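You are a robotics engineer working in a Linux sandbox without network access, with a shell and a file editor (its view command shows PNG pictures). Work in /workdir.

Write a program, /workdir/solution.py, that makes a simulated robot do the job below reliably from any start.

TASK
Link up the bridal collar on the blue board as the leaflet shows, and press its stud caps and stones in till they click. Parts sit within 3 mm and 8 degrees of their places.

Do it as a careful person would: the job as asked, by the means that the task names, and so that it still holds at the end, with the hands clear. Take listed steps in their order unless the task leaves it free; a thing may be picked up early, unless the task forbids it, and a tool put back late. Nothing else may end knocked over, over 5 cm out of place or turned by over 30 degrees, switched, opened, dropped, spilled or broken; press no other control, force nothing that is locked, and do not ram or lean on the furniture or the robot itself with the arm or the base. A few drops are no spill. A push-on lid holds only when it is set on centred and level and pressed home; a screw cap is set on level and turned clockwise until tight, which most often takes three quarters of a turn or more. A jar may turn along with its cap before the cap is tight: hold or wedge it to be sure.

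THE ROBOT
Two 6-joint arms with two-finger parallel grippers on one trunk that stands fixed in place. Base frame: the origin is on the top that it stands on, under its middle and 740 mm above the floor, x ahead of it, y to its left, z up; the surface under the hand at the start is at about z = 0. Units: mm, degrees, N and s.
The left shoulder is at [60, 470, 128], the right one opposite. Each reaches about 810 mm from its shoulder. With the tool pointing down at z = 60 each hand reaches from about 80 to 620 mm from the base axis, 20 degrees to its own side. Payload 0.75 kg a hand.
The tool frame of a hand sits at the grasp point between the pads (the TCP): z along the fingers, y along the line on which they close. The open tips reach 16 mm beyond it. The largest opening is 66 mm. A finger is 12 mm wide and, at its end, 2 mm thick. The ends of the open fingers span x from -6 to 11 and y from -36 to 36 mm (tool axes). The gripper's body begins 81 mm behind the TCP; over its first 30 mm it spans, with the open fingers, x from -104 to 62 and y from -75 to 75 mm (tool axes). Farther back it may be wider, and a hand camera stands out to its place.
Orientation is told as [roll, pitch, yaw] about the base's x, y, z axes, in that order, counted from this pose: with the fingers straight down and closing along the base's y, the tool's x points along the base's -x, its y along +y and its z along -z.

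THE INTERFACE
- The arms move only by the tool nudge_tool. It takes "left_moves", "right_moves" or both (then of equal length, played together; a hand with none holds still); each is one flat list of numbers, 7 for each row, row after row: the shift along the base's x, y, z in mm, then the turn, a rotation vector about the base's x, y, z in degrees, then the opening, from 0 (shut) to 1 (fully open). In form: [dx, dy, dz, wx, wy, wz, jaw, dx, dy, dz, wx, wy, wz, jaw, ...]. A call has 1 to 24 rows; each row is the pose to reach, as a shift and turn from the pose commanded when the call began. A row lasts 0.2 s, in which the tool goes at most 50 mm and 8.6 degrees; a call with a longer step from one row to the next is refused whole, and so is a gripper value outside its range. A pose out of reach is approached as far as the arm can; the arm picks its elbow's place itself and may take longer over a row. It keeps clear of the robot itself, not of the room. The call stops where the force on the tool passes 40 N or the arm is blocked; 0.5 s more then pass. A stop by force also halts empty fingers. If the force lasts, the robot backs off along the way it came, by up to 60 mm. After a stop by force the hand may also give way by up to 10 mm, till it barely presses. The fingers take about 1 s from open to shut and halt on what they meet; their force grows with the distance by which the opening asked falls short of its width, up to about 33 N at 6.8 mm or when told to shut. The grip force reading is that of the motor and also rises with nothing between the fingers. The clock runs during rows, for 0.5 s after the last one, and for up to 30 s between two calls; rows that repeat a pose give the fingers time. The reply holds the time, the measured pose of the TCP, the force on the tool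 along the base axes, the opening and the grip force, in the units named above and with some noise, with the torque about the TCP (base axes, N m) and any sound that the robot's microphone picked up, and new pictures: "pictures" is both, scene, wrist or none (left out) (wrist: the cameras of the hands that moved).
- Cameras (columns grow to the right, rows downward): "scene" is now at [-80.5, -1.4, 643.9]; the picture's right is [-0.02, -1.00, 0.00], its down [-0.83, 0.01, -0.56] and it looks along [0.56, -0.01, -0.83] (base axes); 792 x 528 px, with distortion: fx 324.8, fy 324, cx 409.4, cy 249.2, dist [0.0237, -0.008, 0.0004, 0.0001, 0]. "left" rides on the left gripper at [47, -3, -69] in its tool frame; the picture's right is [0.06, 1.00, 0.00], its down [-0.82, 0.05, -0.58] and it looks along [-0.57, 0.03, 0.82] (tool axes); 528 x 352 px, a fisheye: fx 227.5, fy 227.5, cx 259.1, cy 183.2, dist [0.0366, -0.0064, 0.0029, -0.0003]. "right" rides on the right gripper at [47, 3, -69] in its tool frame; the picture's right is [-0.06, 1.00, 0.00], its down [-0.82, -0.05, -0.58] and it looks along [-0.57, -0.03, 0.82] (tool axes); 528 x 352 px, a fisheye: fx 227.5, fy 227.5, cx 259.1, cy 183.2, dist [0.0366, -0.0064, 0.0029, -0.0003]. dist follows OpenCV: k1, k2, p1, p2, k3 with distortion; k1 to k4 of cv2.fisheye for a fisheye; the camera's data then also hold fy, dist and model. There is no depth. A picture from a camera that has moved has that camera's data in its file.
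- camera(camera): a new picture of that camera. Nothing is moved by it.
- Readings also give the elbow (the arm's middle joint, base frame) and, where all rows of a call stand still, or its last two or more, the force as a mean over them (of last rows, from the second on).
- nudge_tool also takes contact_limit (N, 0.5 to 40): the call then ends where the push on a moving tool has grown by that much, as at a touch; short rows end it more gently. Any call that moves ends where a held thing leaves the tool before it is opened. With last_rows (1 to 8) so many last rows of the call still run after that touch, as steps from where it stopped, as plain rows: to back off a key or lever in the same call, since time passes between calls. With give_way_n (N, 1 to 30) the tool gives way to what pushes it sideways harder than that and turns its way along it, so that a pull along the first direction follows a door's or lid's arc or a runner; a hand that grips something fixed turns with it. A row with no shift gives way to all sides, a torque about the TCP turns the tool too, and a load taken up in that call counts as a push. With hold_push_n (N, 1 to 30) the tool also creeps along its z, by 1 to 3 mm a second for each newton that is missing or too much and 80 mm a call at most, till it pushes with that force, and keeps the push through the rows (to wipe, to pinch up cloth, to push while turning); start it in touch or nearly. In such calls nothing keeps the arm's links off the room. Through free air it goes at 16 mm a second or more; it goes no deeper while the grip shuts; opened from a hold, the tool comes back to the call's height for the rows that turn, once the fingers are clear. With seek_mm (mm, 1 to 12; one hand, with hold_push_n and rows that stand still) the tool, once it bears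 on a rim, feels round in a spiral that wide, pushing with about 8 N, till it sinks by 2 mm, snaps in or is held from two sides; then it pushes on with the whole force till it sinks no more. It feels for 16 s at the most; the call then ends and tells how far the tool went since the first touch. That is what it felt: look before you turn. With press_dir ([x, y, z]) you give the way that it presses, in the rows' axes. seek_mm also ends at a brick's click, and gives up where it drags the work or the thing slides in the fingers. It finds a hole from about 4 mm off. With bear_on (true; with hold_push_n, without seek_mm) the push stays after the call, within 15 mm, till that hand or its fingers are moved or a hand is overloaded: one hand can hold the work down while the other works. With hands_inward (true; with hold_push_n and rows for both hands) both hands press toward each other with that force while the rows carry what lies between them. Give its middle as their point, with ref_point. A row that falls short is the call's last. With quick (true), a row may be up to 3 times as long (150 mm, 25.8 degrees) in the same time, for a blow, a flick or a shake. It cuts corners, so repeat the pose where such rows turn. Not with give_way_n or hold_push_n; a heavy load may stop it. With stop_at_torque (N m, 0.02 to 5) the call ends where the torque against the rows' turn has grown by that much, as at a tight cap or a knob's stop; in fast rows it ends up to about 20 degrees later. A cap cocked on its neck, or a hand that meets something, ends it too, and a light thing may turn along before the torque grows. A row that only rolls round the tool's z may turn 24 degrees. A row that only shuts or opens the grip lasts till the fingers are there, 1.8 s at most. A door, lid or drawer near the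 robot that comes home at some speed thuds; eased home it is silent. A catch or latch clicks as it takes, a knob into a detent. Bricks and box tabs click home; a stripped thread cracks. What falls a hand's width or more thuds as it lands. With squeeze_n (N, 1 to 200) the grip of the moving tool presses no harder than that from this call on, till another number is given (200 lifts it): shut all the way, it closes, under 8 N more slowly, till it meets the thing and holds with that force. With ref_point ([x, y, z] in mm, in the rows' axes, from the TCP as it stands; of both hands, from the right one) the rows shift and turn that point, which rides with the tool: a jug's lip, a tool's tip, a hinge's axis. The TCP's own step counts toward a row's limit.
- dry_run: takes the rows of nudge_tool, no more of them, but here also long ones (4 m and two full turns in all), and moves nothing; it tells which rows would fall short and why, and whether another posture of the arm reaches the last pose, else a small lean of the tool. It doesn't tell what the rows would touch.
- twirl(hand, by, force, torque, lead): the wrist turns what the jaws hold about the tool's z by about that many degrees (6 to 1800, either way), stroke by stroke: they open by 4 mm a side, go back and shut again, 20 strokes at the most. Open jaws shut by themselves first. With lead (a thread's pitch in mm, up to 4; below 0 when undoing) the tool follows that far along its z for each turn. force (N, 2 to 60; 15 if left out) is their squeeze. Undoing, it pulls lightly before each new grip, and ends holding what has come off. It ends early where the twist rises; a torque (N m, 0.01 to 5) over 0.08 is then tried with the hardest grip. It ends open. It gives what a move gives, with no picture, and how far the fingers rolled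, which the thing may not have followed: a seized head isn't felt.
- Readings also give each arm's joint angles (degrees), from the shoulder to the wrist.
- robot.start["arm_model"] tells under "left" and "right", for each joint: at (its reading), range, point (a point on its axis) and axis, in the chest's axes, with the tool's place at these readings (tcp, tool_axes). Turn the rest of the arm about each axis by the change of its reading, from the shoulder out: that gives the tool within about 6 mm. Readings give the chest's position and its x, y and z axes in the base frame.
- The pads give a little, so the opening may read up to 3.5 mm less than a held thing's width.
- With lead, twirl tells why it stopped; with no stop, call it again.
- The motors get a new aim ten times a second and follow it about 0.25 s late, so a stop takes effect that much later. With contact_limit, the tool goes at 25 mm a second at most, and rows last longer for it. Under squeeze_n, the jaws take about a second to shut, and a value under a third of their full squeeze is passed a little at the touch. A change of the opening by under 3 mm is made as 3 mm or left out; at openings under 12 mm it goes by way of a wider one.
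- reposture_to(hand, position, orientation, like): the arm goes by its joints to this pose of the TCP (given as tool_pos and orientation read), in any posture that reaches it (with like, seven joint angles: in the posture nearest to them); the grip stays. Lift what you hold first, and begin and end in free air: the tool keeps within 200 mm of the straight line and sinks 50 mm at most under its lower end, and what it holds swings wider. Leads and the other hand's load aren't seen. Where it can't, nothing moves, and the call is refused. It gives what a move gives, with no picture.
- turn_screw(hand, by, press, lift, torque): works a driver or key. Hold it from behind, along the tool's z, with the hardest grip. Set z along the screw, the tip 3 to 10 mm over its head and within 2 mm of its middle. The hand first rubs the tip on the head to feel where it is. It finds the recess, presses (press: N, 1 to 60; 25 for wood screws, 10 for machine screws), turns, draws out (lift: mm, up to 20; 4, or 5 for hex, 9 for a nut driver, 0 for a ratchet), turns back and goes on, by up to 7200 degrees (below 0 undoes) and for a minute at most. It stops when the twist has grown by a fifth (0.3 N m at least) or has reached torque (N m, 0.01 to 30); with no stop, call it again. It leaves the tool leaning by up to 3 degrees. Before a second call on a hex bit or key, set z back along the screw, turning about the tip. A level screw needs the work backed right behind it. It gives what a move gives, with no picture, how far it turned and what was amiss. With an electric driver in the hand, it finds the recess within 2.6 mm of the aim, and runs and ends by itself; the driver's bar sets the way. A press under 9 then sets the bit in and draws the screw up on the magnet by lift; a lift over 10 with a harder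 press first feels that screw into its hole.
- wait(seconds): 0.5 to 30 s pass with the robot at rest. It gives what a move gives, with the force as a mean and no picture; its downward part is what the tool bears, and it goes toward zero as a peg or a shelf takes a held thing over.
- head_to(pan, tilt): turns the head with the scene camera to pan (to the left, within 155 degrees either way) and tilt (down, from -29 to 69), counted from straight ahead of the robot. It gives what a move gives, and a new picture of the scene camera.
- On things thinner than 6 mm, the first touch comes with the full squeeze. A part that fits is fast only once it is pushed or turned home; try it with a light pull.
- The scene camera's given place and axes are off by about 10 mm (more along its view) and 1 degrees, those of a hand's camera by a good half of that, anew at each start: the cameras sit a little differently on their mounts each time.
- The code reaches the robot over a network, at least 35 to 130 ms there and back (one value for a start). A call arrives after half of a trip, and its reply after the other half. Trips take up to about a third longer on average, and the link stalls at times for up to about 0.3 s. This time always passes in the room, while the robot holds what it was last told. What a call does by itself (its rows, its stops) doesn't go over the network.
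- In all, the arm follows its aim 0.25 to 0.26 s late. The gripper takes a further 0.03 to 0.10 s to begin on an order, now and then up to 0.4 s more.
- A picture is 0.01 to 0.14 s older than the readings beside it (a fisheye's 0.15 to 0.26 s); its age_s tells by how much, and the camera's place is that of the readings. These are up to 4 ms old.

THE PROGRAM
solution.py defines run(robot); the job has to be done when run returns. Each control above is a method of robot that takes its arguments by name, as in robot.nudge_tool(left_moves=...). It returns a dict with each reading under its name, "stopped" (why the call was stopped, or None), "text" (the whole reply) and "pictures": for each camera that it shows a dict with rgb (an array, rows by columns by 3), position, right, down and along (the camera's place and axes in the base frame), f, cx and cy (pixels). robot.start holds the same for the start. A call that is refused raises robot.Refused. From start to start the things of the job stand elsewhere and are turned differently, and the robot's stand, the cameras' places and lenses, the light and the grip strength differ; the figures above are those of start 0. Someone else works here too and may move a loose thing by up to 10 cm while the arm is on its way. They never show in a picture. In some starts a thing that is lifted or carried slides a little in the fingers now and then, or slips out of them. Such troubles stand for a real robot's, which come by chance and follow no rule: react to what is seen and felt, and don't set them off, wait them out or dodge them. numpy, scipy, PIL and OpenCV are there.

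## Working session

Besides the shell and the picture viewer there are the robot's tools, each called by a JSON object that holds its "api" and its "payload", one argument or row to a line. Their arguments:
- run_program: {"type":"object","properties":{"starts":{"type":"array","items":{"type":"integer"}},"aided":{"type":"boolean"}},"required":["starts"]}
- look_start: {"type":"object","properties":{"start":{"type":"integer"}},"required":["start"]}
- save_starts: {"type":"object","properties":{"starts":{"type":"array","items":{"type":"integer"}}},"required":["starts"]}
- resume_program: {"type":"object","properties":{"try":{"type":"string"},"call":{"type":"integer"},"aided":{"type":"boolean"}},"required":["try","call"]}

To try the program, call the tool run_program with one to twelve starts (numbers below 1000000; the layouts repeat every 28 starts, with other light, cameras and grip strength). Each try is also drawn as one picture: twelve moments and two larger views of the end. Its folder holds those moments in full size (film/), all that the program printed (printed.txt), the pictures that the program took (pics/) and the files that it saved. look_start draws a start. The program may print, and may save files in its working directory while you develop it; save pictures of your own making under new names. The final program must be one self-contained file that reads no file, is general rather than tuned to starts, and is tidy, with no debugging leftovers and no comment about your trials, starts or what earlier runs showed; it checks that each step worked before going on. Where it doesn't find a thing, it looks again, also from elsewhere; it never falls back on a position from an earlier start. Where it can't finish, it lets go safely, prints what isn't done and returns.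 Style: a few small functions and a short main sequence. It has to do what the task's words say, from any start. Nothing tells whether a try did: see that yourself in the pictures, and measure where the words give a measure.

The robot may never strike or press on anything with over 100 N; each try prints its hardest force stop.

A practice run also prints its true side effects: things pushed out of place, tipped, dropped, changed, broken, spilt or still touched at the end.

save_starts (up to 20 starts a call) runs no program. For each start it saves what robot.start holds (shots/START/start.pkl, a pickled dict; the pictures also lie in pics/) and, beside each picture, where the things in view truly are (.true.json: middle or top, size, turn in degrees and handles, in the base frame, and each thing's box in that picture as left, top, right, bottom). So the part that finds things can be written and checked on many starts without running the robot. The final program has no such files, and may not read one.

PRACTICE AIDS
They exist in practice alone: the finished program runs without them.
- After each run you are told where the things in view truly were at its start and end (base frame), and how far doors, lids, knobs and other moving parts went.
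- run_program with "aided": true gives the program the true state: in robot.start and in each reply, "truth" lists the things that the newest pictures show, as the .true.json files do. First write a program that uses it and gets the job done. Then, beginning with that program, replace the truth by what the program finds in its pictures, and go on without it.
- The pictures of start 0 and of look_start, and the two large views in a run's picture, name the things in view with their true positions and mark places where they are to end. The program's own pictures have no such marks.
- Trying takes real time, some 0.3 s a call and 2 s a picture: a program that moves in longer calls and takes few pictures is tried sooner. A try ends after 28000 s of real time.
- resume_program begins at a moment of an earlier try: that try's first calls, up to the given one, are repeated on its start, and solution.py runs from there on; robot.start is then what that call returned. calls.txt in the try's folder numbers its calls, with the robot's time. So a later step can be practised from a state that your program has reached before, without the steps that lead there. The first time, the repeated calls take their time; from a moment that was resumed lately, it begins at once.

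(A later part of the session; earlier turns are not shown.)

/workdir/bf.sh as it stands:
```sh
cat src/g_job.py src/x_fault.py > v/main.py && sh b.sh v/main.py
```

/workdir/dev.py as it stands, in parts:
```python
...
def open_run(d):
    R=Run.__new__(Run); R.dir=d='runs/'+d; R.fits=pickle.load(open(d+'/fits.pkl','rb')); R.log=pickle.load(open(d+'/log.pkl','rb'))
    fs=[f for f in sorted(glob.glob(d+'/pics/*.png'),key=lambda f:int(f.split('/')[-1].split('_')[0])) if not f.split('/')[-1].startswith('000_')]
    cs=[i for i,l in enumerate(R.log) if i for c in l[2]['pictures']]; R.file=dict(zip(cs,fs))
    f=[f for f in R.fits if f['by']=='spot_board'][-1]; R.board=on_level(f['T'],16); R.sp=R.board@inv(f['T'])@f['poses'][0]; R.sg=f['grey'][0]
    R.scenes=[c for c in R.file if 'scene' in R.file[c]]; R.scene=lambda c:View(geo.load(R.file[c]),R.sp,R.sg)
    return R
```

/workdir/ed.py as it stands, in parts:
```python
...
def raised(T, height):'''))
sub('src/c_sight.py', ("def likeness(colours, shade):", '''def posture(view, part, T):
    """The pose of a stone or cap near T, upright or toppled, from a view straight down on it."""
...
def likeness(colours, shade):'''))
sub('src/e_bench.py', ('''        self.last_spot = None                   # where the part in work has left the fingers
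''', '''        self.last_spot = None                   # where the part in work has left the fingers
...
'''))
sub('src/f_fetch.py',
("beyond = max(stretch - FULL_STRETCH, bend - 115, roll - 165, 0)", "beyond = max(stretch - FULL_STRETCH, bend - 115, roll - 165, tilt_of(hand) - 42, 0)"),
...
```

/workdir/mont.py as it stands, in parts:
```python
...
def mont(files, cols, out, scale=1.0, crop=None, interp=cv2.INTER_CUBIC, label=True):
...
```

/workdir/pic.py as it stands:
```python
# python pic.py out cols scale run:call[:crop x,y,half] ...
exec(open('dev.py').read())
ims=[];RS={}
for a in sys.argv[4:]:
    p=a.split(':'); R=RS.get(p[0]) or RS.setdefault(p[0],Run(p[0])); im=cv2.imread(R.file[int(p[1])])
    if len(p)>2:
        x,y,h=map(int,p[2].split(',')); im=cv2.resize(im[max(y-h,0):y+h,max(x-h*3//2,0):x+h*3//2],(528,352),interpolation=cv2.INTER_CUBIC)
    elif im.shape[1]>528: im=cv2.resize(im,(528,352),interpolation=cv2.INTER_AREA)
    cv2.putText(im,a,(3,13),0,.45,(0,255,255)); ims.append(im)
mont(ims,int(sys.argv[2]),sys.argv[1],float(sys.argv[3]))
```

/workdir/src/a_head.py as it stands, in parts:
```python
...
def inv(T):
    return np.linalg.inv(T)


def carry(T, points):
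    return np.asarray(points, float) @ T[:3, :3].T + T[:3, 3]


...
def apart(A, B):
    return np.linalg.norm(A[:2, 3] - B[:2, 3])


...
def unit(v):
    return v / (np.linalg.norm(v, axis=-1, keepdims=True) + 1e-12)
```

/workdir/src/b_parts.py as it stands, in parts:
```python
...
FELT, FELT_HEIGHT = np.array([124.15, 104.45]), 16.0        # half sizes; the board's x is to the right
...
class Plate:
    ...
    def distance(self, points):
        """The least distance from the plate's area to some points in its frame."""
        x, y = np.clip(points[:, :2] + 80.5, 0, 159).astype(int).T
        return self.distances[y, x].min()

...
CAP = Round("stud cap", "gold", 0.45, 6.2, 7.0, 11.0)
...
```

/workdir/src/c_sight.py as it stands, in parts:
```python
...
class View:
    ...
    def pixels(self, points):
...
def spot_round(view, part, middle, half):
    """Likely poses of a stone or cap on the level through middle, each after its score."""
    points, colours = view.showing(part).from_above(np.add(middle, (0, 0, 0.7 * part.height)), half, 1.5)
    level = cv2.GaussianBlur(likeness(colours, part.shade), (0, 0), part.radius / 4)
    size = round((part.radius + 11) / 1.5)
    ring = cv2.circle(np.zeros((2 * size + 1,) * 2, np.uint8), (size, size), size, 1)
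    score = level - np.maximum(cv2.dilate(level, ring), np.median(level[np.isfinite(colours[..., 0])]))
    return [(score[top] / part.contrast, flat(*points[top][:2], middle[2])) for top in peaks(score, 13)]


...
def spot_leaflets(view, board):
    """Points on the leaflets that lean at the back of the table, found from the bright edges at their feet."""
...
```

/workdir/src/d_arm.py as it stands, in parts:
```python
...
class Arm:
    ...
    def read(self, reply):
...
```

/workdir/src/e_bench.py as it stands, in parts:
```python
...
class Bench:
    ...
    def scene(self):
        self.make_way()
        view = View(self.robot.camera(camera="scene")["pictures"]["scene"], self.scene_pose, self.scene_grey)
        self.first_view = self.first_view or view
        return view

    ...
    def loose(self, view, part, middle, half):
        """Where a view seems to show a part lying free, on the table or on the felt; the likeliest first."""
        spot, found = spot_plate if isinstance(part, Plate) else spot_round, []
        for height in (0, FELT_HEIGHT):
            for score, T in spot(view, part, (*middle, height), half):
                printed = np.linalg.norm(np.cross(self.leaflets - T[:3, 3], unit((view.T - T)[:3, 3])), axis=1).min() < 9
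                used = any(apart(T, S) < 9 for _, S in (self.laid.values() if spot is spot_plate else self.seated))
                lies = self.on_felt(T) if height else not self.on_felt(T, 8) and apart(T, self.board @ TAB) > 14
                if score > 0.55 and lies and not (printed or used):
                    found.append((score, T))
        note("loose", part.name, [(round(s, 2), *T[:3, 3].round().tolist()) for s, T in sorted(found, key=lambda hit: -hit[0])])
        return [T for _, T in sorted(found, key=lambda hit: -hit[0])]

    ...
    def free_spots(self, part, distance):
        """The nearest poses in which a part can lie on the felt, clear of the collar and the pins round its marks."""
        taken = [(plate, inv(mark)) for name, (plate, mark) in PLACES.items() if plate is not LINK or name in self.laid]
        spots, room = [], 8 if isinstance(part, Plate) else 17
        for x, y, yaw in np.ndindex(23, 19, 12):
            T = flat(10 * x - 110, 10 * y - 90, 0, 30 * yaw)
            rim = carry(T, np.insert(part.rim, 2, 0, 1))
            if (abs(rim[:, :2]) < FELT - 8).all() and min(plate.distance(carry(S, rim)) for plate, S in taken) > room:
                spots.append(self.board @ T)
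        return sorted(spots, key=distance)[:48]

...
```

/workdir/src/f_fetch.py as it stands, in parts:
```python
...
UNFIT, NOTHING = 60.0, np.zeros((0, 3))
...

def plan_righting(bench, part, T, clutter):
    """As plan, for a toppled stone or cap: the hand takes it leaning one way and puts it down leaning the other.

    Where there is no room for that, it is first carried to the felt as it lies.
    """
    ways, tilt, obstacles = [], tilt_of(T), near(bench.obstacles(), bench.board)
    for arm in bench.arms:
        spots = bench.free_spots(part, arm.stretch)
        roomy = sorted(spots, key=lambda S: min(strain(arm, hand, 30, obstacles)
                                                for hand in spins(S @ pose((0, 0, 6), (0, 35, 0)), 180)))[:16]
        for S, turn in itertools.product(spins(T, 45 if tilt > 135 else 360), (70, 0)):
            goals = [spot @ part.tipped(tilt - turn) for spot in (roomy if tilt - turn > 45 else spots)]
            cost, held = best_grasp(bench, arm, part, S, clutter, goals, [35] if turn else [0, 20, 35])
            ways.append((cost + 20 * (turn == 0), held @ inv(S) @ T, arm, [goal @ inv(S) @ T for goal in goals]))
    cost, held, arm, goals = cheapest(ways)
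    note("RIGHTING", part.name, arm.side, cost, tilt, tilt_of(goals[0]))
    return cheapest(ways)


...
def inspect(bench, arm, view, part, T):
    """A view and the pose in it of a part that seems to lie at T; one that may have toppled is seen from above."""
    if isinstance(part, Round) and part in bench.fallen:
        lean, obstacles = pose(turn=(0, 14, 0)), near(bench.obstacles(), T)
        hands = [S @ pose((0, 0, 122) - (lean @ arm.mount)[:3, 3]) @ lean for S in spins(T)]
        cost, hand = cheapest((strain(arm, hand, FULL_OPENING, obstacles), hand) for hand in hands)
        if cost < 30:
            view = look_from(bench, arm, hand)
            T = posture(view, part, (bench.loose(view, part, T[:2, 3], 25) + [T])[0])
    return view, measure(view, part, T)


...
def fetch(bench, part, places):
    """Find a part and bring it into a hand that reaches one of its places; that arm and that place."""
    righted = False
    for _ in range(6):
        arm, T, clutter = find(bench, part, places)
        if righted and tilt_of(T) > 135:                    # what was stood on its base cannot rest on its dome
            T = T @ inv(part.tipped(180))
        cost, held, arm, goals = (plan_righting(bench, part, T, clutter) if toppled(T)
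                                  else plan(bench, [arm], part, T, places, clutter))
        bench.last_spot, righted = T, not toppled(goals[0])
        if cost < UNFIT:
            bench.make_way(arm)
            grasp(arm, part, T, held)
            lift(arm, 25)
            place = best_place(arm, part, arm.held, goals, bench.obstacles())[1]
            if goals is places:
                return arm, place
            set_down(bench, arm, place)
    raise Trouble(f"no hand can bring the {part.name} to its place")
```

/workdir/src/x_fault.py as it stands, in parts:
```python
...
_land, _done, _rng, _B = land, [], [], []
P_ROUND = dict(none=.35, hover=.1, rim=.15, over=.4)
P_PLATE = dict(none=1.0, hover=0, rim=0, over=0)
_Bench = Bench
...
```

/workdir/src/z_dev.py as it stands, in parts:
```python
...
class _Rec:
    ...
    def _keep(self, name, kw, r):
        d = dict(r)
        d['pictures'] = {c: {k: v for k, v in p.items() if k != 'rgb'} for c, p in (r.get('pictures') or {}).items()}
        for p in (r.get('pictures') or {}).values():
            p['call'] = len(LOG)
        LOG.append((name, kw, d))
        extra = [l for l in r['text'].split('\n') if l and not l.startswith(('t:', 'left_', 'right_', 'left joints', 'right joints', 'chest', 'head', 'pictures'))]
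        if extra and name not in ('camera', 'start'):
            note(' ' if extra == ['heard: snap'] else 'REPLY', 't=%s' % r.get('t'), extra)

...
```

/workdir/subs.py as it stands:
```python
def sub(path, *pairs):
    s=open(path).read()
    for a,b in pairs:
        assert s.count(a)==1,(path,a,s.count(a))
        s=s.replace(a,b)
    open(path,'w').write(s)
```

```bash
cd /workdir && cat > /tmp/e.py <<'E'
from subs import sub
sub('src/c_sight.py',("cv2.dilate(level, ring),","cv2.dilate(level, ring, borderValue=9),"))
sub('src/e_bench.py',
('''                used = any(apart(T, S) < 9 for _, S in (self.laid.values() if spot is spot_plate else self.seated))
''','''                used = any(apart(T, S) < 9 if spot is spot_plate else plate.distance(carry(inv(S), [T[:3, 3]])) < 2
                           for plate, S in self.laid.values())
'''),
("8 if isinstance(part, Plate) else 17","8 if isinstance(part, Plate) else 20"),
("< FELT - 8).all()","< FELT - room).all()"))
sub('src/f_fetch.py',
("(bench.loose(view, part, T[:2, 3], 25) + [T])[0])","(bench.loose(view, part, T[:2, 3], part.radius + 26) + [T])[0])"))
E
python /tmp/e.py; cat t10.py; awk -F'[][]' '$2>=273 && $2<=312' runs/030_start27/notes.txt | cut -c1-220; python pic.py v/a.png 3 0.9 030_start27:297 030_start27:608 030_start6:281 030_start21:308 030_start27:401 030_start27:541
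```

```text
import sys
exec(open('t_plan.py').read().split("if __name__")[0])
rng=np.random.default_rng(0)
for i in (0,6,10,18,27):
    b,th=fake(i); b.laid={n:(p,b.board@m) for n,(p,m) in PLACES.items()}
    b.seated=[(p,T@s) for pl,T in b.laid.values() for p,s in pl.studs]
    out=[]; t=time.time()
    for k in range(14):
        part=[CAP,WHITE,RED,BLUE,GREEN][k%5]; tilt=90 if k%3 else 180
        while 1:
            T=flat(rng.uniform(120,420),rng.uniform(-380,200),0,rng.uniform(0,360))
            if b.on_felt(T,-8): T=raised(T,16); break
            if not b.on_felt(T,22): break
        T=T@part.tipped(tilt); s=[]
        for r in range(4):
            c,held,arm,goals=plan_righting(b,part,T,NOTHING)
            if c>=UNFIT: s.append('X'); break
            H=T@inv(held); G=best_place(arm,part,held,goals,b.obstacles())[1]
            s.append('%s%d>%d(%d/%d)'%(arm.side[0],c,round(tilt_of(G)),round(tilt_of(H)),round(tilt_of(G@inv(held)))))
            if tilt_of(G)<45: break
            g=carry(G,part.grip); T=flat(*g[:2],16,np.degrees(np.arctan2(G[1,2],G[0,2])) if tilt_of(G)<135 else 0)@part.tipped(90 if tilt_of(G)<135 else 180)
        out.append(' '.join(s))
    print(i,round(time.time()-t),' | '.join(out))
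[273] stray [(array([ 287., -244.,   25.]), np.float32(0.77)), (array([ 210., -195.,   25.]), np.float32(0.13)), (array([ 269., -139.,   25.]), np.float32(0.1))]
[273] TAKE OFF stud cap [ 286.73 -244.38   25.  ] 1.5
[282] at grasp [-0.01 -0.72  0.63  0.38  0.13 -0.57]
[283] in hand stud cap [-0.82  0.01 -0.01 -0.   -0.    0.  ] 0.46 10.5
[293] plan stud cap right 0.6 lean 0.0 direct
[295] loose stud cap [(np.float32(1.52), 215.0, -292.0, 16.0), (np.float32(1.31), 220.0, -199.0, 16.0)]
[297] loose stud cap [(np.float32(1.6), 217.0, -293.0, 16.0)]
[297] posture stud cap 90 30.92 54.0 0.33
[297] measure stud cap [ 213.8  -287.35   22.2    68.74   69.63  -68.74] 1.0
[297] RIGHTING stud cap right 48.34 90.0 90.0
[299] measure stud cap [ 214.72 -286.85   22.2    68.61   69.71  -68.61] 1.0
[301] at grasp [ 0.73 -0.9   0.42 -0.17 -0.26  0.31]
[302] in hand stud cap [-0.01  0.01  0.88 -0.    0.    0.  ] 1.0 11.2
[308] plan stud cap right 0.23 lean 0.0 direct
[310] loose stud cap [(np.float32(1.46), 225.0, -292.0, 16.0), (np.float32(1.41), 256.0, -370.0, 0.0)]
[312] loose stud cap [(np.float32(2.89), 225.0, -292.0, 16.0)]
[312] posture stud cap 90 32.9 53.79 0.34
[312] measure stud cap [ 222.6  -287.61   22.2    47.07   80.79  -47.07] 1.0
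[312] RIGHTING stud cap right 22.91 90.0 20.0
```

View /workdir/v/a.png

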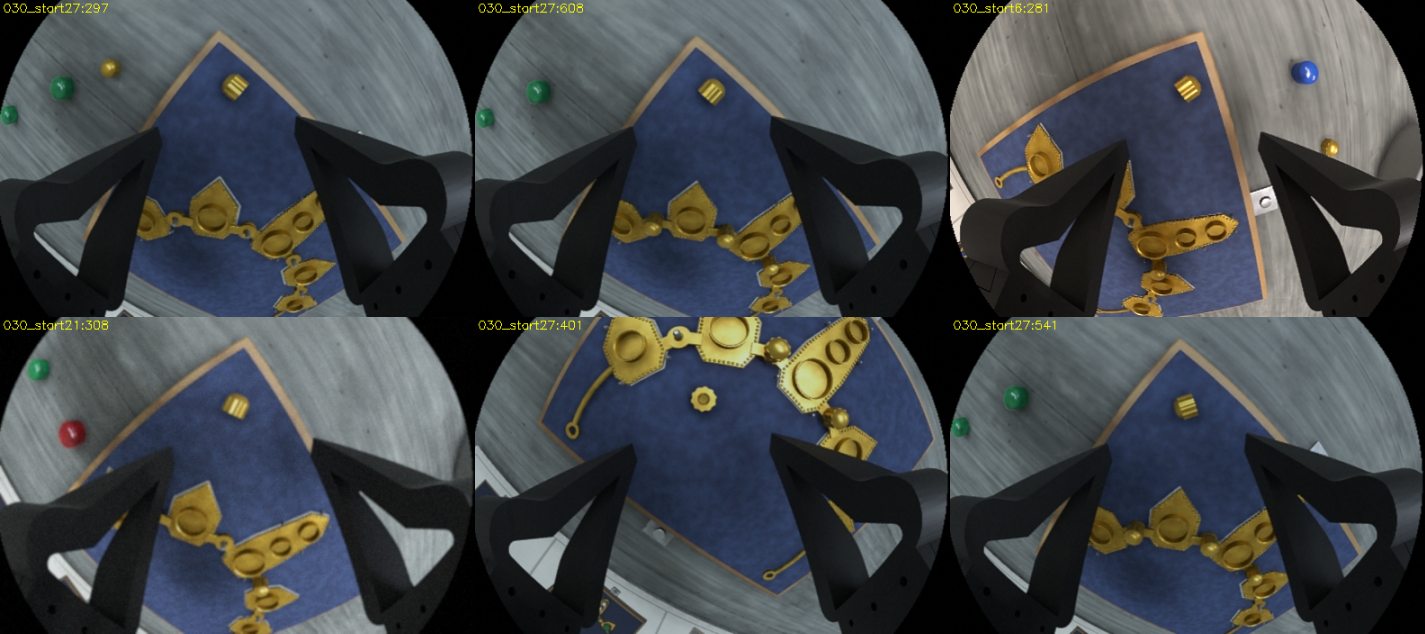

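```bash
cd /workdir && cat > /tmp/e.py <<'E'
from subs import sub
sub('src/f_fetch.py',
("def plan_righting(bench, part, T, clutter):","def plan_righting(bench, part, T, clutter, detour):"),
("Where there is no room for that, it is first carried to the felt as it lies.","Where there is no room for that, it is first carried to the felt as it lies, which counts as detour."),
("cost + 20 * (turn == 0)","cost + detour * (turn == 0)"),
("    for _ in range(6):\n        arm, T, clutter","    for count in range(7):\n        arm, T, clutter"),
("plan_righting(bench, part, T, clutter) if","plan_righting(bench, part, T, clutter, 20 + 5 * count) if"))
sub('t10.py',("plan_righting(b,part,T,NOTHING)","plan_righting(b,part,T,NOTHING,20+5*r)"))
sub('src/x_fault.py',("P_ROUND = dict(none=.35, hover=.1, rim=.15, over=.4)","P_ROUND = dict(none=.6, hover=.15, rim=.15, over=.1)"),
("P_PLATE = dict(none=1.0, hover=0, rim=0, over=0)","P_PLATE = dict(none=.4, hover=.25, rim=.1, over=.25)"))
E
python /tmp/e.py; sh bf.sh; (timeout 550 python t_plan.py 0 28 > /tmp/p1.txt 2>&1 &) ; python t10.py; sleep 200; cut -c1-150 /tmp/p1.txt
```

```text
0 23 r14>110(35/35) r14>20(35/35) | l20>90(0/0) l14>20(35/35) | r14>20(35/35) | l15>110(35/35) l14>20(35/35) | r14>20(35/35) | l23>90(0/0) l14>20(35/35) | r14>110(35/35) r14>20(35/35) | r57>20(35/35) | r24>90(0/0) r14>20(35/35) | l14>110(35/35) l14>20(35/35) | l20>90(0/0) l14>20(35/35) | l43>20(35/35) | r14>110(35/35) r14>20(35/35) | l14>20(35/35)
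6 24 r14>110(35/35) r14>20(35/35) | r20>90(0/0) r14>20(35/35) | r20>90(0/0) r14>20(35/35) | r14>110(35/35) r14>20(35/35) | l20>90(0/0) l14>20(35/35) | r20>90(0/0) r14>20(35/35) | l14>110(35/35) r25>90(0/0) r14>20(35/35) | r15>20(35/35) | r22>20(35/35) | r16>110(35/35) r14>20(35/35) | r16>20(35/35) | r14>20(35/35) | l14>110(35/35) l14>20(35/35) | l20>90(0/0) l14>20(35/35)
10 22 r14>110(35/35) r14>20(35/35) | r29>90(0/0) r15>20(35/35) | l14>20(35/35) | r15>110(35/35) r14>20(35/35) | r22>90(0/0) r14>20(35/35) | l15>20(35/35) | r20>110(35/35) r14>20(35/35) | l14>20(35/35) | r19>20(35/35) | r14>110(35/35) r14>20(35/35) | r32>90(20/20) r14>20(35/35) | r20>90(0/0) r15>20(35/35) | r14>110(35/35) r14>20(35/35) | l23>90(0/0) l14>20(35/35)
18 21 l15>110(35/35) r14>20(35/35) | l14>20(35/35) | r14>20(35/35) | l14>110(35/35) r14>20(35/35) | r14>20(35/35) | r20>90(0/0) r14>20(35/35) | l15>110(35/35) r14>20(35/35) | r14>20(35/35) | l20>90(0/0) l14>20(35/35) | l14>110(35/35) r14>20(35/35) | l14>20(35/35) | r20>90(0/0) r14>20(35/35) | r14>110(35/35) r14>20(35/35) | r14>20(35/35)
27 24 r16>110(35/35) r14>20(35/35) | l14>20(35/35) | r22>90(0/0) r14>20(35/35) | r14>110(35/35) r14>20(35/35) | r26>90(0/0) r14>20(35/35) | r20>90(0/0) r15>20(35/35) | r16>110(35/35) r14>20(35/35) | r39>90(35/35) r14>20(35/35) | l15>20(35/35) | r14>110(35/35) r14>20(35/35) | r19>20(35/35) | l14>20(35/35) | r14>110(35/35) r14>20(35/35) | l14>20(35/35)
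     white stone [ 281. -170.    0.] right 36.8 lean 0 direct
0 board [258. -40.] relays 2 min (13, 'press in a stud cap on the right end', 'right', array([ 344., -232.,   13.])) qmax [ 88.  44. 156.   0. 105. 13
1 board [253. -32.] relays 3 min (6, 'press in a white stone on the pendant', 'right', array([ 392., -131.,    6.])) qmax [ 76.  48. 158.  10. 105. 13
2 board [258. -24.] relays 2 min (8, 'press in a stud cap on the right end', 'right', array([ 411., -144.,    5.])) qmax [ 96.  52. 150.  10. 105. 165
3 board [246. -31.] relays 2 min (8, 'press in a stud cap on the pendant', 'right', array([ 408., -196.,   14.])) qmax [102.  52. 150.  25. 105. 160.]
4 board [258. -24.] relays 3 min (4, 'press in a stud cap on the left end', 'right', array([ 383., -165.,    4.])) qmax [ 88.  47. 148.   0. 105. 123.
5 board [260.   8.] relays 2 min (2, 'press in a white stone on the pendant', 'left', array([86.,  3., 24.])) qmax [ 98.  52. 148.  22. 107. 165.] cpu
     red stone [ 553. -317.    0.] right 21.1 lean 28 relay
6 board [312. -46.] relays 3 min (1, 'press in a blue stone on the left end', 'left', array([ 126., -109.,   70.])) qmax [ 84.  52. 151.  35. 108.  94
7 board [303. -34.] relays 3 min (11, 'press in a stud cap on the right end', 'right', array([ 429., -197.,    5.])) qmax [ 78.  50. 153.   8. 105. 15
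8 board [291. -91.] relays 2 min (2, 'lay the pendant', 'right', array([120., 114.,  70.])) qmax [ 85.  52. 158.  16. 105. 155.] cpu 12
9 board [256. -17.] relays 2 min (3, 'press in a blue stone on the right end', 'right', array([ 474., -266.,   15.])) qmax [ 86.  53. 157.  10. 105. 1
10 board [204. -62.] relays 1 min (4, 'press in a blue stone on the left end', 'right', array([ 361., -232.,   20.])) qmax [110.  54. 153.  12. 110. 1
11 board [325. -67.] relays 4 min (9, 'press in a stud cap on the pendant', 'right', array([ 490., -364.,   70.])) qmax [ 80.  52. 152.  24. 109. 109.
12 board [296. -80.] relays 1 min (8, 'press in a white stone on the pendant', 'right', array([ 452., -131.,   16.])) qmax [ 87.  52. 139.  22. 110. 1
     white stone [382.  87.   0.] left 22.1 lean 0 direct
     green stone [ 70. -35.   0.] right 19.2 lean 28 relay
13 board [262. -25.] relays 4 min (0, 'press in a white stone on the pendant', 'left', array([382.,  87.,  15.])) qmax [ 84.  52. 152.  39. 105. 135.]
14 board [263.  14.] relays 3 min (7, 'press in a stud cap on the pendant', 'right', array([105.,  -4.,  22.])) qmax [ 94.  52. 150.  25. 105. 166.] c
15 board [256. -31.] relays 3 min (7, 'press in a green stone on the left link', 'right', array([ 407., -181.,   16.])) qmax [ 90.  46. 151.  19. 105.
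16 board [298. -85.] relays 3 min (5, 'press in a stud cap on the pendant', 'right', array([ 446., -230.,    5.])) qmax [ 92.  46. 155.   9. 105. 144.
17 board [300. -28.] relays 3 min (5, 'press in a blue stone on the right end', 'right', array([ 443., -198.,    7.])) qmax [ 89.  53. 149.  16. 108. 
18 board [ 309. -101.] relays 2 min (6, 'press in a green stone on the left link', 'right', array([ 454., -132.,    6.])) qmax [100.  52. 153.   9. 11
19 board [259. -38.] relays 2 min (6, 'press in a stud cap on the right end', 'right', array([ 405., -206.,    5.])) qmax [106.  53. 152.  25. 107. 16
20 board [249.   9.] relays 2 min (5, 'press in a blue stone on the left end', 'left', array([392.,  99.,   7.])) qmax [ 93.  49. 151.  11. 105. 156.]
     stud cap [ 527. -362.    0.] right 19.4 lean 35 relay
21 board [283. -73.] relays 4 min (6, 'lay the right link', 'left', array([ 34., 115.,  70.])) qmax [106.  55. 158.  40. 105. 150.] cpu 15
22 board [294. -75.] relays 3 min (12, 'press in a stud cap on the pendant', 'right', array([ 420., -266.,    4.])) qmax [ 82.  46. 152.   0. 107. 117
     blue stone [ 100. -367.    0.] right 25.4 lean 35 relay
23 board [262. -38.] relays 3 min (4, 'press in a stud cap on the pendant', 'right', array([403., -96.,   4.])) qmax [102.  44. 144.  11. 111. 165.] c
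24 board [ 272. -127.] relays 3 min (9, 'lay the left end', 'left', array([456.,  99.,   4.])) qmax [ 92.  50. 156.   1. 105. 162.] cpu 10
```

{"api": "run_program", "payload": {
  "starts": [2,7,11,16,21,24],
  "aided": true
}}

```text
start 2: the program ran to its end; ended at 784 s after 459 calls; force stops 0; side effects: none; picture: runs/031_start2/film.png
truly, at the start (base frame, mm): long pendant plate middle [47.0, 126.0, 6.0], turned 161.0 degrees; left end plate middle [495.0, 305.0, 5.0], turned -98.0 degrees; right end plate middle [367.0, 168.0, 5.0], turned -3.0 degrees; link plate middle [91.0, 319.0, 4.0], turned -125.0 degrees; link plate middle [219.0, 250.0, 4.0], turned -70.0 degrees; stud cap middle [230.0, -201.0, 6.0], turned -25.0 degrees; stud cap middle [301.0, -404.0, 6.0], turned 103.0 degrees; stud cap middle [411.0, -144.0, 6.0], turned 149.0 degrees; stud cap middle [293.0, -268.0, 6.0], turned -24.0 degrees; red cabochon middle [171.0, -295.0, 8.0], turned -93.0 degrees; white cabochon middle [194.0, -223.0, 7.0], turned -93.0 degrees; white cabochon middle [402.0, -376.0, 7.0], turned 2.0 degrees; green cabochon middle [30.0, -181.0, 8.0], turned 150.0 degrees; green cabochon middle [248.0, -312.0, 8.0], turned -2.0 degrees; blue cabochon middle [365.0, -317.0, 8.0], turned 152.0 degrees; blue cabochon middle [87.0, -107.0, 8.0], turned 178.0 degrees
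truly, at the end (base frame, mm): long pendant plate middle [196.0, -29.0, 22.0], turned -89.0 degrees; left end plate middle [291.0, 66.0, 21.0], turned -154.0 degrees; right end plate middle [291.0, -126.0, 21.0], turned -23.0 degrees; link plate middle [220.0, -92.0, 20.0], turned -56.0 degrees; link plate middle [175.0, 36.0, 20.0], turned -89.0 degrees; stud cap middle [230.0, -201.0, 6.0], turned -25.0 degrees; stud cap middle [301.0, -404.0, 6.0], turned 103.0 degrees; stud cap middle [411.0, -144.0, 6.0], turned 149.0 degrees; stud cap middle [293.0, -268.0, 6.0], turned -24.0 degrees; red cabochon middle [171.0, -295.0, 8.0], turned -93.0 degrees; white cabochon middle [194.0, -223.0, 7.0], turned -93.0 degrees; white cabochon middle [402.0, -376.0, 7.0], turned 2.0 degrees; green cabochon middle [30.0, -181.0, 8.0], turned 150.0 degrees; green cabochon middle [248.0, -312.0, 8.0], turned -2.0 degrees; blue cabochon middle [365.0, -317.0, 8.0], turned 152.0 degrees; blue cabochon middle [87.0, -107.0, 8.0], turned 178.0 degrees
[104] INJECT right end plate hover
[106] TROUBLE injected
[143] INJECT left end plate rim
[149] TROUBLE the left end is not seen in its place
[206] INJECT link plate rim
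[212] TROUBLE the right link is not seen in its place
[249] TROUBLE the right link is not seen well in the fingers
[272] TROUBLE the right link is not seen well in the fingers
[297] TROUBLE the right link is not seen well in the fingers
[333] REPLY t=516.2 ['the right tool went since the first touch: [1.3, -4.8, -7.5]', 'stopped in row 2 (right hand): it sank and bears again, or is held from two sides; the commanded pose is now the measured one']
[337] REPLY t=529.4 ['the right tool went since the first touch: [-13.3, 3.5, 0.0]']
[338] TROUBLE the link plate does not go down into its place
[367] REPLY t=580.8 ['the right tool went since the first touch: [-11.2, 4.2, -0.2]']
[373] REPLY t=603.9 ['the right tool went since the first touch: [-1.9, 0.2, -0.2]']
[374] TROUBLE the link plate does not go down into its place
[402] REPLY t=655.0 ['the right tool went since the first touch: [-11.2, 4.2, -0.2]']
[408] REPLY t=678.1 ['the right tool went since the first touch: [-1.5, 0.0, 0.1]']
[409] TROUBLE the link plate does not go down into its place
[439] REPLY t=738.9 ['the right tool went since the first touch: [-3.0, -2.5, 0.1]']
[444] REPLY t=760.8 ['the right tool went since the first touch: [-2.4, 0.5, -0.2]']
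[445] TROUBLE the link plate does not go down into its place
Not done: lay the right link; lay the left link; press in a stud cap on the pendant; press in a stud cap on the pendant; press in a stud cap on the right end; press in a stud cap on the left end; press in a white stone on the pendant; press in a white stone on the pendant; press in a red stone on the pendant; press in a blue stone on the right end; press in a blue stone on the left end; press in a green stone on the right link; press in a green stone on the left link
cpu 26.8

start 7: the program ran to its end; ended at 1196 s after 820 calls; force stops 0; side effects: none; picture: runs/031_start7/film.png
truly, at the start (base frame, mm): long pendant plate middle [183.0, 138.0, 6.0], turned 140.0 degrees; left end plate middle [505.0, 304.0, 5.0], turned 66.0 degrees; right end plate middle [377.0, 190.0, 5.0], turned -82.0 degrees; link plate middle [192.0, 259.0, 4.0], turned -114.0 degrees; link plate middle [307.0, 320.0, 4.0], turned -20.0 degrees; stud cap middle [125.0, -161.0, 6.0], turned -150.0 degrees; stud cap middle [289.0, -271.0, 6.0], turned 96.0 degrees; stud cap middle [429.0, -197.0, 6.0], turned 123.0 degrees; stud cap middle [356.0, -267.0, 6.0], turned 111.0 degrees; red cabochon middle [294.0, -226.0, 8.0], turned -115.0 degrees; white cabochon middle [420.0, -297.0, 7.0], turned -51.0 degrees; white cabochon middle [160.0, -185.0, 7.0], turned -129.0 degrees; green cabochon middle [346.0, -325.0, 8.0], turned 42.0 degrees; green cabochon middle [181.0, -406.0, 8.0], turned -137.0 degrees; blue cabochon middle [480.0, -315.0, 8.0], turned 139.0 degrees; blue cabochon middle [233.0, -213.0, 8.0], turned 36.0 degrees
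truly, at the end (base frame, mm): long pendant plate middle [247.0, -31.0, 22.0], turned -90.0 degrees; left end plate middle [341.0, 67.0, 21.0], turned -154.0 degrees; right end plate middle [341.0, -128.0, 21.0], turned -28.0 degrees; link plate middle [281.0, -86.0, 20.0], turned -58.0 degrees; link plate middle [280.0, 25.0, 20.0], turned -121.0 degrees; stud cap middle [278.0, -4.0, 26.0], turned -151.0 degrees; stud cap middle [305.0, 41.0, 26.0], turned 74.0 degrees; stud cap middle [306.0, -102.0, 26.0], turned -8.0 degrees; stud cap middle [278.0, -57.0, 27.0], turned 172.0 degrees; red cabochon middle [272.0, -31.0, 26.0], turned 37.0 degrees; white cabochon middle [245.0, -31.0, 25.0], turned 118.0 degrees; white cabochon middle [222.0, -31.0, 25.0], turned 168.0 degrees; green cabochon middle [285.0, -83.0, 26.0], turned 119.0 degrees; green cabochon middle [285.0, 22.0, 26.0], turned 23.0 degrees; blue cabochon middle [326.0, 60.0, 26.0], turned -164.0 degrees; blue cabochon middle [326.0, -121.0, 26.0], turned 159.0 degrees
[64] INJECT pendant plate hover
[66] TROUBLE injected
[117] TROUBLE the right end plate is no longer there
[239] INJECT stud cap rim
[295] INJECT stud cap rim
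[338] INJECT stud cap hover
[340] TROUBLE injected
[365] INJECT white stone over
[367] TROUBLE injected
[377] RIGHTING white stone right 14.477872101050187 90.0 19.999999999999975
[428] INJECT white stone hover
[430] TROUBLE injected
[448] TAKE OFF white stone [225.39 -34.54  25.  ] 1.5
[468] TROUBLE the white stone has not clicked in
[511] INJECT red stone rim
[522] TAKE OFF red stone [276.39 -34.54  25.  ] 1.5
[543] TROUBLE the red stone has not clicked in
[584] INJECT blue stone hover
[587] TROUBLE injected
[593] TAKE OFF blue stone [ 333.39 -125.54   25.  ] 1.5
[616] RIGHTING blue stone right 14.489160990590163 90.0 20.00000000000001
[745] INJECT green stone over
[747] TROUBLE injected
[752] TAKE OFF green stone [225.39 -10.54  21.  ] 10.275686907292716
[773] RIGHTING green stone right 16.167779496571576 90.0 20.00000000000001
The collar is done.
cpu 50.9

start 11: the program ran to its end; ended at 1249 s after 763 calls; force stops 0; side effects: none; picture: runs/031_start11/film.png
truly, at the start (base frame, mm): long pendant plate middle [244.0, 137.0, 6.0], turned -71.0 degrees; left end plate middle [491.0, 269.0, 5.0], turned -63.0 degrees; right end plate middle [365.0, 165.0, 5.0], turned -62.0 degrees; link plate middle [179.0, 325.0, 4.0], turned -179.0 degrees; link plate middle [243.0, 253.0, 4.0], turned 3.0 degrees; stud cap middle [424.0, -336.0, 6.0], turned 1.0 degrees; stud cap middle [592.0, -364.0, 6.0], turned 108.0 degrees; stud cap middle [264.0, -319.0, 6.0], turned -80.0 degrees; stud cap middle [351.0, -279.0, 6.0], turned 29.0 degrees; red cabochon middle [401.0, -266.0, 8.0], turned -15.0 degrees; white cabochon middle [302.0, -288.0, 7.0], turned -119.0 degrees; white cabochon middle [447.0, -394.0, 7.0], turned 38.0 degrees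; green cabochon middle [515.0, -333.0, 8.0], turned -64.0 degrees; green cabochon middle [153.0, 70.0, 8.0], turned 115.0 degrees; blue cabochon middle [120.0, -342.0, 8.0], turned -162.0 degrees; blue cabochon middle [404.0, -396.0, 8.0], turned 154.0 degrees
truly, at the end (base frame, mm): long pendant plate middle [246.0, -81.0, 22.0], turned -91.0 degrees; left end plate middle [341.0, 17.0, 21.0], turned -152.0 degrees; right end plate middle [341.0, -176.0, 21.0], turned -24.0 degrees; link plate middle [280.0, -136.0, 20.0], turned -59.0 degrees; link plate middle [281.0, -26.0, 20.0], turned -122.0 degrees; stud cap middle [304.0, -152.0, 26.0], turned -133.0 degrees; stud cap middle [592.0, -364.0, 6.0], turned 108.0 degrees; stud cap middle [277.0, -55.0, 26.0], turned -54.0 degrees; stud cap middle [277.0, -108.0, 26.0], turned -150.0 degrees; red cabochon middle [401.0, -266.0, 8.0], turned -15.0 degrees; white cabochon middle [302.0, -288.0, 7.0], turned -119.0 degrees; white cabochon middle [447.0, -394.0, 7.0], turned 38.0 degrees; green cabochon middle [515.0, -333.0, 8.0], turned -64.0 degrees; green cabochon middle [153.0, 70.0, 8.0], turned 115.0 degrees; blue cabochon middle [120.0, -342.0, 8.0], turned -162.0 degrees; blue cabochon middle [404.0, -396.0, 8.0], turned 154.0 degrees
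[78] INJECT pendant plate over
[80] TROUBLE injected
[91] TROUBLE the pendant plate is no longer there
[148] INJECT right end plate over
[150] TROUBLE injected
[189] INJECT left end plate hover
[191] TROUBLE injected
[244] INJECT link plate hover
[246] TROUBLE injected
[281] INJECT link plate hover
[283] TROUBLE injected
[305] REPLY t=500.0 ['the right tool went since the first touch: [-2.2, -3.7, -8.6]', 'stopped in row 2 (right hand): it sank and bears again, or is held from two sides; the commanded pose is now the measured one']
[309] TROUBLE the left link does not lie flat on its mark
[353] INJECT stud cap hover
[355] TROUBLE injected
[380] INJECT stud cap rim
[391] TROUBLE the stud cap has not clicked in
[399] RIGHTING stud cap right 20.836056777148812 90.0 90.0
[415] RIGHTING stud cap right 14.67838948794381 90.0 19.999999999999993
[462] INJECT stud cap over
[464] TROUBLE injected
[470] TAKE OFF stud cap [ 283.94 -104.69   21.  ] 6.684860812407192
[489] RIGHTING stud cap right 14.551675697212058 90.0 20.00000000000001
[550] TROUBLE the stud cap was not found
[580] TROUBLE the stud cap was not found
[610] TROUBLE the stud cap was not found
[640] TROUBLE the stud cap was not found
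[670] TROUBLE the stud cap was not found
[700] TROUBLE the stud cap was not found
[730] TROUBLE the stud cap was not found
[760] TROUBLE the stud cap was not found
Not done: press in a stud cap on the left end; press in a white stone on the pendant; press in a white stone on the pendant; press in a red stone on the pendant; press in a blue stone on the right end; press in a blue stone on the left end; press in a green stone on the right link; press in a green stone on the left link
cpu 44.1

start 16: the program ran to its end; ended at 1099 s after 581 calls; force stops 0; side effects: none; picture: runs/031_start16/film.png
truly, at the start (base frame, mm): long pendant plate middle [281.0, 117.0, 6.0], turned -87.0 degrees; left end plate middle [489.0, 229.0, 5.0], turned -78.0 degrees; right end plate middle [353.0, 249.0, 5.0], turned 139.0 degrees; link plate middle [127.0, 278.0, 4.0], turned 44.0 degrees; link plate middle [237.0, 211.0, 4.0], turned -94.0 degrees; stud cap middle [268.0, -339.0, 6.0], turned -23.0 degrees; stud cap middle [446.0, -230.0, 6.0], turned 56.0 degrees; stud cap middle [329.0, -457.0, 6.0], turned -4.0 degrees; stud cap middle [76.0, -309.0, 6.0], turned 28.0 degrees; red cabochon middle [232.0, -478.0, 8.0], turned 110.0 degrees; white cabochon middle [145.0, -185.0, 7.0], turned -23.0 degrees; white cabochon middle [291.0, -373.0, 7.0], turned 18.0 degrees; green cabochon middle [384.0, -247.0, 8.0], turned 91.0 degrees; green cabochon middle [50.0, -189.0, 8.0], turned 49.0 degrees; blue cabochon middle [376.0, -420.0, 8.0], turned 31.0 degrees; blue cabochon middle [288.0, -435.0, 8.0], turned 31.0 degrees
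truly, at the end (base frame, mm): long pendant plate middle [247.0, -80.0, 22.0], turned -89.0 degrees; left end plate middle [342.0, 17.0, 21.0], turned -155.0 degrees; right end plate middle [341.0, -177.0, 21.0], turned -27.0 degrees; link plate middle [316.0, 22.0, 26.0], turned -61.0 degrees; link plate middle [281.0, -136.0, 20.0], turned -58.0 degrees; stud cap middle [268.0, -339.0, 6.0], turned -23.0 degrees; stud cap middle [446.0, -230.0, 6.0], turned 56.0 degrees; stud cap middle [329.0, -457.0, 6.0], turned -4.0 degrees; stud cap middle [76.0, -309.0, 6.0], turned 28.0 degrees; red cabochon middle [232.0, -478.0, 8.0], turned 110.0 degrees; white cabochon middle [145.0, -185.0, 7.0], turned -23.0 degrees; white cabochon middle [291.0, -373.0, 7.0], turned 18.0 degrees; green cabochon middle [384.0, -247.0, 8.0], turned 91.0 degrees; green cabochon middle [50.0, -189.0, 8.0], turned 49.0 degrees; blue cabochon middle [376.0, -420.0, 8.0], turned 31.0 degrees; blue cabochon middle [288.0, -435.0, 8.0], turned 31.0 degrees
[84] REPLY t=145.6 ['the right tool went since the first touch: [-1.4, 0.0, -2.3]', 'stopped in row 2 (right hand): it sank and bears again, or is held from two sides; the commanded pose is now the measured one']
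[121] TROUBLE the hand does not get to the right end plate
[147] REPLY t=255.0 ['the right tool went since the first touch: [-0.4, -2.8, -4.0]']
[169] INJECT left end plate hover
[171] TROUBLE injected
[229] INJECT link plate over
[231] TROUBLE injected
[316] TROUBLE the link plate was not found
[352] TROUBLE the link plate was not found
[388] TROUBLE the link plate was not found
[424] TROUBLE the link plate was not found
[462] TROUBLE the link plate was not found
[500] TROUBLE the link plate was not found
[537] TROUBLE the link plate is no longer there
[578] TROUBLE the link plate was not found
Not done: lay the left link; press in a stud cap on the pendant; press in a stud cap on the pendant; press in a stud cap on the right end; press in a stud cap on the left end; press in a white stone on the pendant; press in a white stone on the pendant; press in a red stone on the pendant; press in a blue stone on the right end; press in a blue stone on the left end; press in a green stone on the right link; press in a green stone on the left link
cpu 109.4

start 21: the program ran to its end; ended at 1169 s after 796 calls; force stops 2, the hardest at 42 N; side effects: none; picture: runs/031_start21/film.png
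truly, at the start (base frame, mm): long pendant plate middle [275.0, 128.0, 6.0], turned 75.0 degrees; left end plate middle [583.0, 170.0, 5.0], turned 49.0 degrees; right end plate middle [394.0, 138.0, 5.0], turned -95.0 degrees; link plate middle [37.0, 111.0, 4.0], turned 29.0 degrees; link plate middle [114.0, -44.0, 4.0], turned 124.0 degrees; stud cap middle [356.0, -412.0, 6.0], turned 162.0 degrees; stud cap middle [240.0, -391.0, 6.0], turned 132.0 degrees; stud cap middle [527.0, -362.0, 6.0], turned 147.0 degrees; stud cap middle [353.0, -456.0, 6.0], turned 32.0 degrees; red cabochon middle [332.0, -241.0, 8.0], turned -84.0 degrees; white cabochon middle [347.0, -497.0, 7.0], turned -116.0 degrees; white cabochon middle [200.0, -390.0, 7.0], turned 80.0 degrees; green cabochon middle [507.0, -414.0, 8.0], turned 165.0 degrees; green cabochon middle [329.0, -312.0, 8.0], turned 137.0 degrees; blue cabochon middle [256.0, -329.0, 8.0], turned 75.0 degrees; blue cabochon middle [20.0, -332.0, 8.0], turned 82.0 degrees
truly, at the end (base frame, mm): long pendant plate middle [248.0, -80.0, 22.0], turned -89.0 degrees; left end plate middle [341.0, 17.0, 21.0], turned -153.0 degrees; right end plate middle [346.0, -172.0, 26.0], turned -18.0 degrees; link plate middle [283.0, -136.0, 21.0], turned -58.0 degrees; link plate middle [281.0, -24.0, 20.0], turned -123.0 degrees; stud cap middle [279.0, -107.0, 26.0], turned -105.0 degrees; stud cap middle [278.0, -54.0, 26.0], turned 164.0 degrees; stud cap middle [306.0, -9.0, 26.0], turned -51.0 degrees; stud cap middle [307.0, -152.0, 28.0], turned 91.0 degrees; red cabochon middle [332.0, -241.0, 8.0], turned -84.0 degrees; white cabochon middle [246.0, -81.0, 25.0], turned -101.0 degrees; white cabochon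 middle [236.0, -172.0, 23.0], turned 135.0 degrees; green cabochon middle [507.0, -414.0, 8.0], turned 165.0 degrees; green cabochon middle [329.0, -312.0, 8.0], turned 137.0 degrees; blue cabochon middle [256.0, -329.0, 8.0], turned 75.0 degrees; blue cabochon middle [20.0, -332.0, 8.0], turned 82.0 degrees
r: 2, the hardest at 42 N']
[761] TAKE OFF white stone [ 291.99 -166.9    25.  ] 1.5
[762] REPLY t=1126.7 ['stops so far: 2, the hardest at 42 N']
[763] REPLY t=1127.8 ['stops so far: 2, the hardest at 42 N']
[764] REPLY t=1129.2 ['stops so far: 2, the hardest at 42 N']
[765] REPLY t=1130.2 ['stops so far: 2, the hardest at 42 N']
[766] REPLY t=1131.1 ['stops so far: 2, the hardest at 42 N']
[767] REPLY t=1132.1 ['stops so far: 2, the hardest at 42 N']
[768] REPLY t=1133.1 ['stops so far: 2, the hardest at 42 N']
[769] REPLY t=1134.1 ['stops so far: 2, the hardest at 42 N']
[770] REPLY t=1135.1 ['stops so far: 2, the hardest at 42 N']
[771] REPLY t=1136.3 ['stops so far: 2, the hardest at 42 N']
[772] TROUBLE the white stone is not in the fingers
[773] REPLY t=1138.4 ['stops so far: 2, the hardest at 42 N']
[774] REPLY t=1140.0 ['stops so far: 2, the hardest at 42 N']
[775] REPLY t=1143.4 ['stops so far: 2, the hardest at 42 N']
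[776] REPLY t=1144.2 ['stops so far: 2, the hardest at 42 N']
[777] REPLY t=1145.0 ['stops so far: 2, the hardest at 42 N']
[778] TAKE OFF white stone [ 327.99 -157.9    21.  ] 5.973115150035653
[779] REPLY t=1148.6 ['stops so far: 2, the hardest at 42 N']
[780] REPLY t=1149.5 ['stops so far: 2, the hardest at 42 N']
[781] REPLY t=1150.5 ['stops so far: 2, the hardest at 42 N']
[782] REPLY t=1151.5 ['stops so far: 2, the hardest at 42 N']
[783] REPLY t=1152.8 ['stops so far: 2, the hardest at 42 N']
[784] REPLY t=1153.8 ['stops so far: 2, the hardest at 42 N']
[785] REPLY t=1154.7 ['stops so far: 2, the hardest at 42 N']
[786] REPLY t=1155.7 ['stops so far: 2, the hardest at 42 N']
[787] REPLY t=1156.7 ['stops so far: 2, the hardest at 42 N']
[788] REPLY t=1157.7 ['stops so far: 2, the hardest at 42 N']
[789] REPLY t=1158.7 ['stops so far: 2, the hardest at 42 N']
[790] REPLY t=1160.1 ['stops so far: 2, the hardest at 42 N']
[791] TROUBLE the white stone is not in the fingers
[792] REPLY t=1162.0 ['stops so far: 2, the hardest at 42 N']
[793] REPLY t=1163.6 ['stops so far: 2, the hardest at 42 N']
[794] REPLY t=1167.2 ['stops so far: 2, the hardest at 42 N']
[795] REPLY t=1168.0 ['stops so far: 2, the hardest at 42 N']
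[796] REPLY t=1168.8 ['stops so far: 2, the hardest at 42 N']
Not done: press in a white stone on the pendant; press in a red stone on the pendant; press in a blue stone on the right end; press in a blue stone on the left end; press in a green stone on the right link; press in a green stone on the left link
cpu 47.1

start 24: the program ran to its end; ended at 1090 s after 713 calls; force stops 0; side effects: none; picture: runs/031_start24/film.png
truly, at the start (base frame, mm): long pendant plate middle [139.0, 54.0, 6.0], turned -45.0 degrees; left end plate middle [461.0, 114.0, 5.0], turned -109.0 degrees; right end plate middle [346.0, 88.0, 5.0], turned -79.0 degrees; link plate middle [106.0, 179.0, 4.0], turned 87.0 degrees; link plate middle [214.0, 183.0, 4.0], turned -66.0 degrees; stud cap middle [398.0, -116.0, 6.0], turned -117.0 degrees; stud cap middle [184.0, -379.0, 6.0], turned 124.0 degrees; stud cap middle [302.0, -488.0, 6.0], turned 138.0 degrees; stud cap middle [190.0, -471.0, 6.0], turned -100.0 degrees; red cabochon middle [406.0, -238.0, 8.0], turned -54.0 degrees; white cabochon middle [399.0, -179.0, 7.0], turned -29.0 degrees; white cabochon middle [258.0, -570.0, 7.0], turned 4.0 degrees; green cabochon middle [283.0, -437.0, 8.0], turned 143.0 degrees; green cabochon middle [51.0, -251.0, 8.0], turned -121.0 degrees; blue cabochon middle [306.0, -343.0, 8.0], turned 62.0 degrees; blue cabochon middle [112.0, -164.0, 8.0], turned 7.0 degrees
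truly, at the end (base frame, mm): long pendant plate middle [197.0, -130.0, 22.0], turned -91.0 degrees; left end plate middle [291.0, -33.0, 21.0], turned -152.0 degrees; right end plate middle [291.0, -226.0, 21.0], turned -25.0 degrees; link plate middle [230.0, -186.0, 20.0], turned -58.0 degrees; link plate middle [232.0, -75.0, 20.0], turned -122.0 degrees; stud cap middle [255.0, -201.0, 26.0], turned 115.0 degrees; stud cap middle [257.0, -59.0, 26.0], turned 148.0 degrees; stud cap middle [227.0, -157.0, 26.0], turned -116.0 degrees; stud cap middle [228.0, -104.0, 26.0], turned -26.0 degrees; red cabochon middle [222.0, -131.0, 26.0], turned 169.0 degrees; white cabochon middle [195.0, -130.0, 25.0], turned 165.0 degrees; white cabochon middle [172.0, -129.0, 25.0], turned 31.0 degrees; green cabochon middle [236.0, -78.0, 26.0], turned 74.0 degrees; green cabochon middle [234.0, -184.0, 26.0], turned -102.0 degrees; blue cabochon middle [276.0, -40.0, 26.0], turned 103.0 degrees; blue cabochon middle [275.0, -220.0, 26.0], turned 88.0 degrees
[63] INJECT pendant plate rim
[69] TROUBLE the pendant does not lie flat on its mark
[127] INJECT right end plate hover
[129] TROUBLE injected
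[167] INJECT left end plate over
[169] TROUBLE injected
[189] REPLY t=294.5 ['the right tool went since the first touch: [0.0, -1.0, -2.9]', 'stopped in row 2 (right hand): it sank and bears again, or is held from two sides; the commanded pose is now the measured one']
[201] TROUBLE the link plate is no longer there
[216] REPLY t=344.7 ['stopped in row 16 (left hand): the held thing left the tool; the commanded pose is now the measured one']
[216] TROUBLE the left arm was stopped: stopped in row 16 (left hand): the held thing left the tool; the commanded pose is now the measured one
[279] INJECT link plate hover
[281] TROUBLE injected
[524] INJECT blue stone rim
[536] TAKE OFF blue stone [296.73 -28.7   25.  ] 1.5
[553] TROUBLE the blue stone has not clicked in
[616] INJECT green stone hover
[618] TROUBLE injected
[629] TAKE OFF green stone [256.73 -68.7   25.  ] 1.5
[646] TROUBLE the green stone has not clicked in
[656] RIGHTING green stone right 14.833902458905701 180.0 110.0
[672] RIGHTING green stone right 14.871884026287958 90.0 20.00000000000001
[700] REPLY t=1071.3 ['the right tool went since the first touch: [-0.2, 0.1, -1.0]', 'heard: snap', 'stopped in row 2 (right hand): it sank and bears again, or is held from two sides; the commanded pose is now the measured one']
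The collar is done.
cpu 40.0
```

```bash
cd /workdir && sed -i "s/'head', 'pictures'))\]/'head', 'pictures', 'stops so far'))]/" src/z_dev.py && cat > /tmp/t.py <<'E'
exec(open('dev.py').read())
import warnings; warnings.simplefilter('ignore')
ims=[]
for n in ('031_start11','031_start16','031_start21','031_start24'):
    R=open_run(n); c=min(R.scenes); v=R.scene(c); L=spot_leaflets(v,R.board); im=v.lens['rgb'].copy()
    for u in v.pixels(L[L[:,2]%90==0]): cv2.circle(im,tuple(u.round().astype(int)),1,(255,0,0),-1)
    ims.append(im[:,:,::-1])
    if n.endswith('11'):
        for s,T in spot_round(v,CAP,(270,0,0),(360,740)): print(s,T[:3,3],np.linalg.norm(np.cross(L - T[:3, 3], unit((v.T - T)[:3, 3])), axis=1).min())
mont(ims,2,'v/a.png',0.9)
E
python /tmp/t.py; grep "loose stud cap" runs/027_start39/notes.txt | head -3 | cut -c1-250;  grep -E "measure stud cap" runs/027_start39/notes.txt | cut -c1-100
```

```text
1.3294761 [ 291.  -309.5    0. ] 175.94333251012998
1.1957824 [ 378. -269.    0.] 82.08467465106693
1.1082176 [ 451.5 -324.5    0. ] 57.70860214048863
0.32244605 [ 528. -218.    0.] 7.133980793258245
0.31774688 [ 510.  -198.5    0. ] 5.080518990005015
0.302034 [562.5 -42.5   0. ] 2.080242406282555
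[209] loose stud cap [(np.float32(1.28), 256.0, -316.0, 0.0), (np.float32(1.16), 344.0, -275.0, 0.0), (np.float32(1.15), 417.0, -334.0, 0.0), (np.float32(0.94), 584.0, -362.0, 0.0)]
[211] loose stud cap [(np.float32(1.56), 257.0, -314.0, 0.0), (np.float32(1.52), 342.0, -274.0, 0.0)]
[234] loose stud cap [(np.float32(1.18), 344.0, -275.0, 0.0), (np.float32(1.15), 417.0, -334.0, 0.0), (np.float32(0.94), 584.0, -362.0, 0.0)]
[211] measure stud cap [ 258.06 -313.5     0.      0.      0.      0.  ] 0.98
[213] measure stud cap [ 258.04 -313.76    0.      0.      0.      0.  ] 1.0
[236] measure stud cap [ 344.63 -274.33    0.      0.      0.      0.  ] 1.0
[240] measure stud cap [ 344.1  -274.44    0.      0.      0.      0.  ] 1.0
[262] measure stud cap [ 417.51 -332.31    0.      0.      0.      0.  ] 0.97
[265] measure stud cap [ 417.47 -332.26    0.      0.      0.      0.  ] 0.93
[287] measure stud cap [ 585.85 -360.86    0.      0.      0.      0.  ] 0.97
[289] measure stud cap [ 585.78 -360.68    0.      0.      0.      0.  ] 0.97
```

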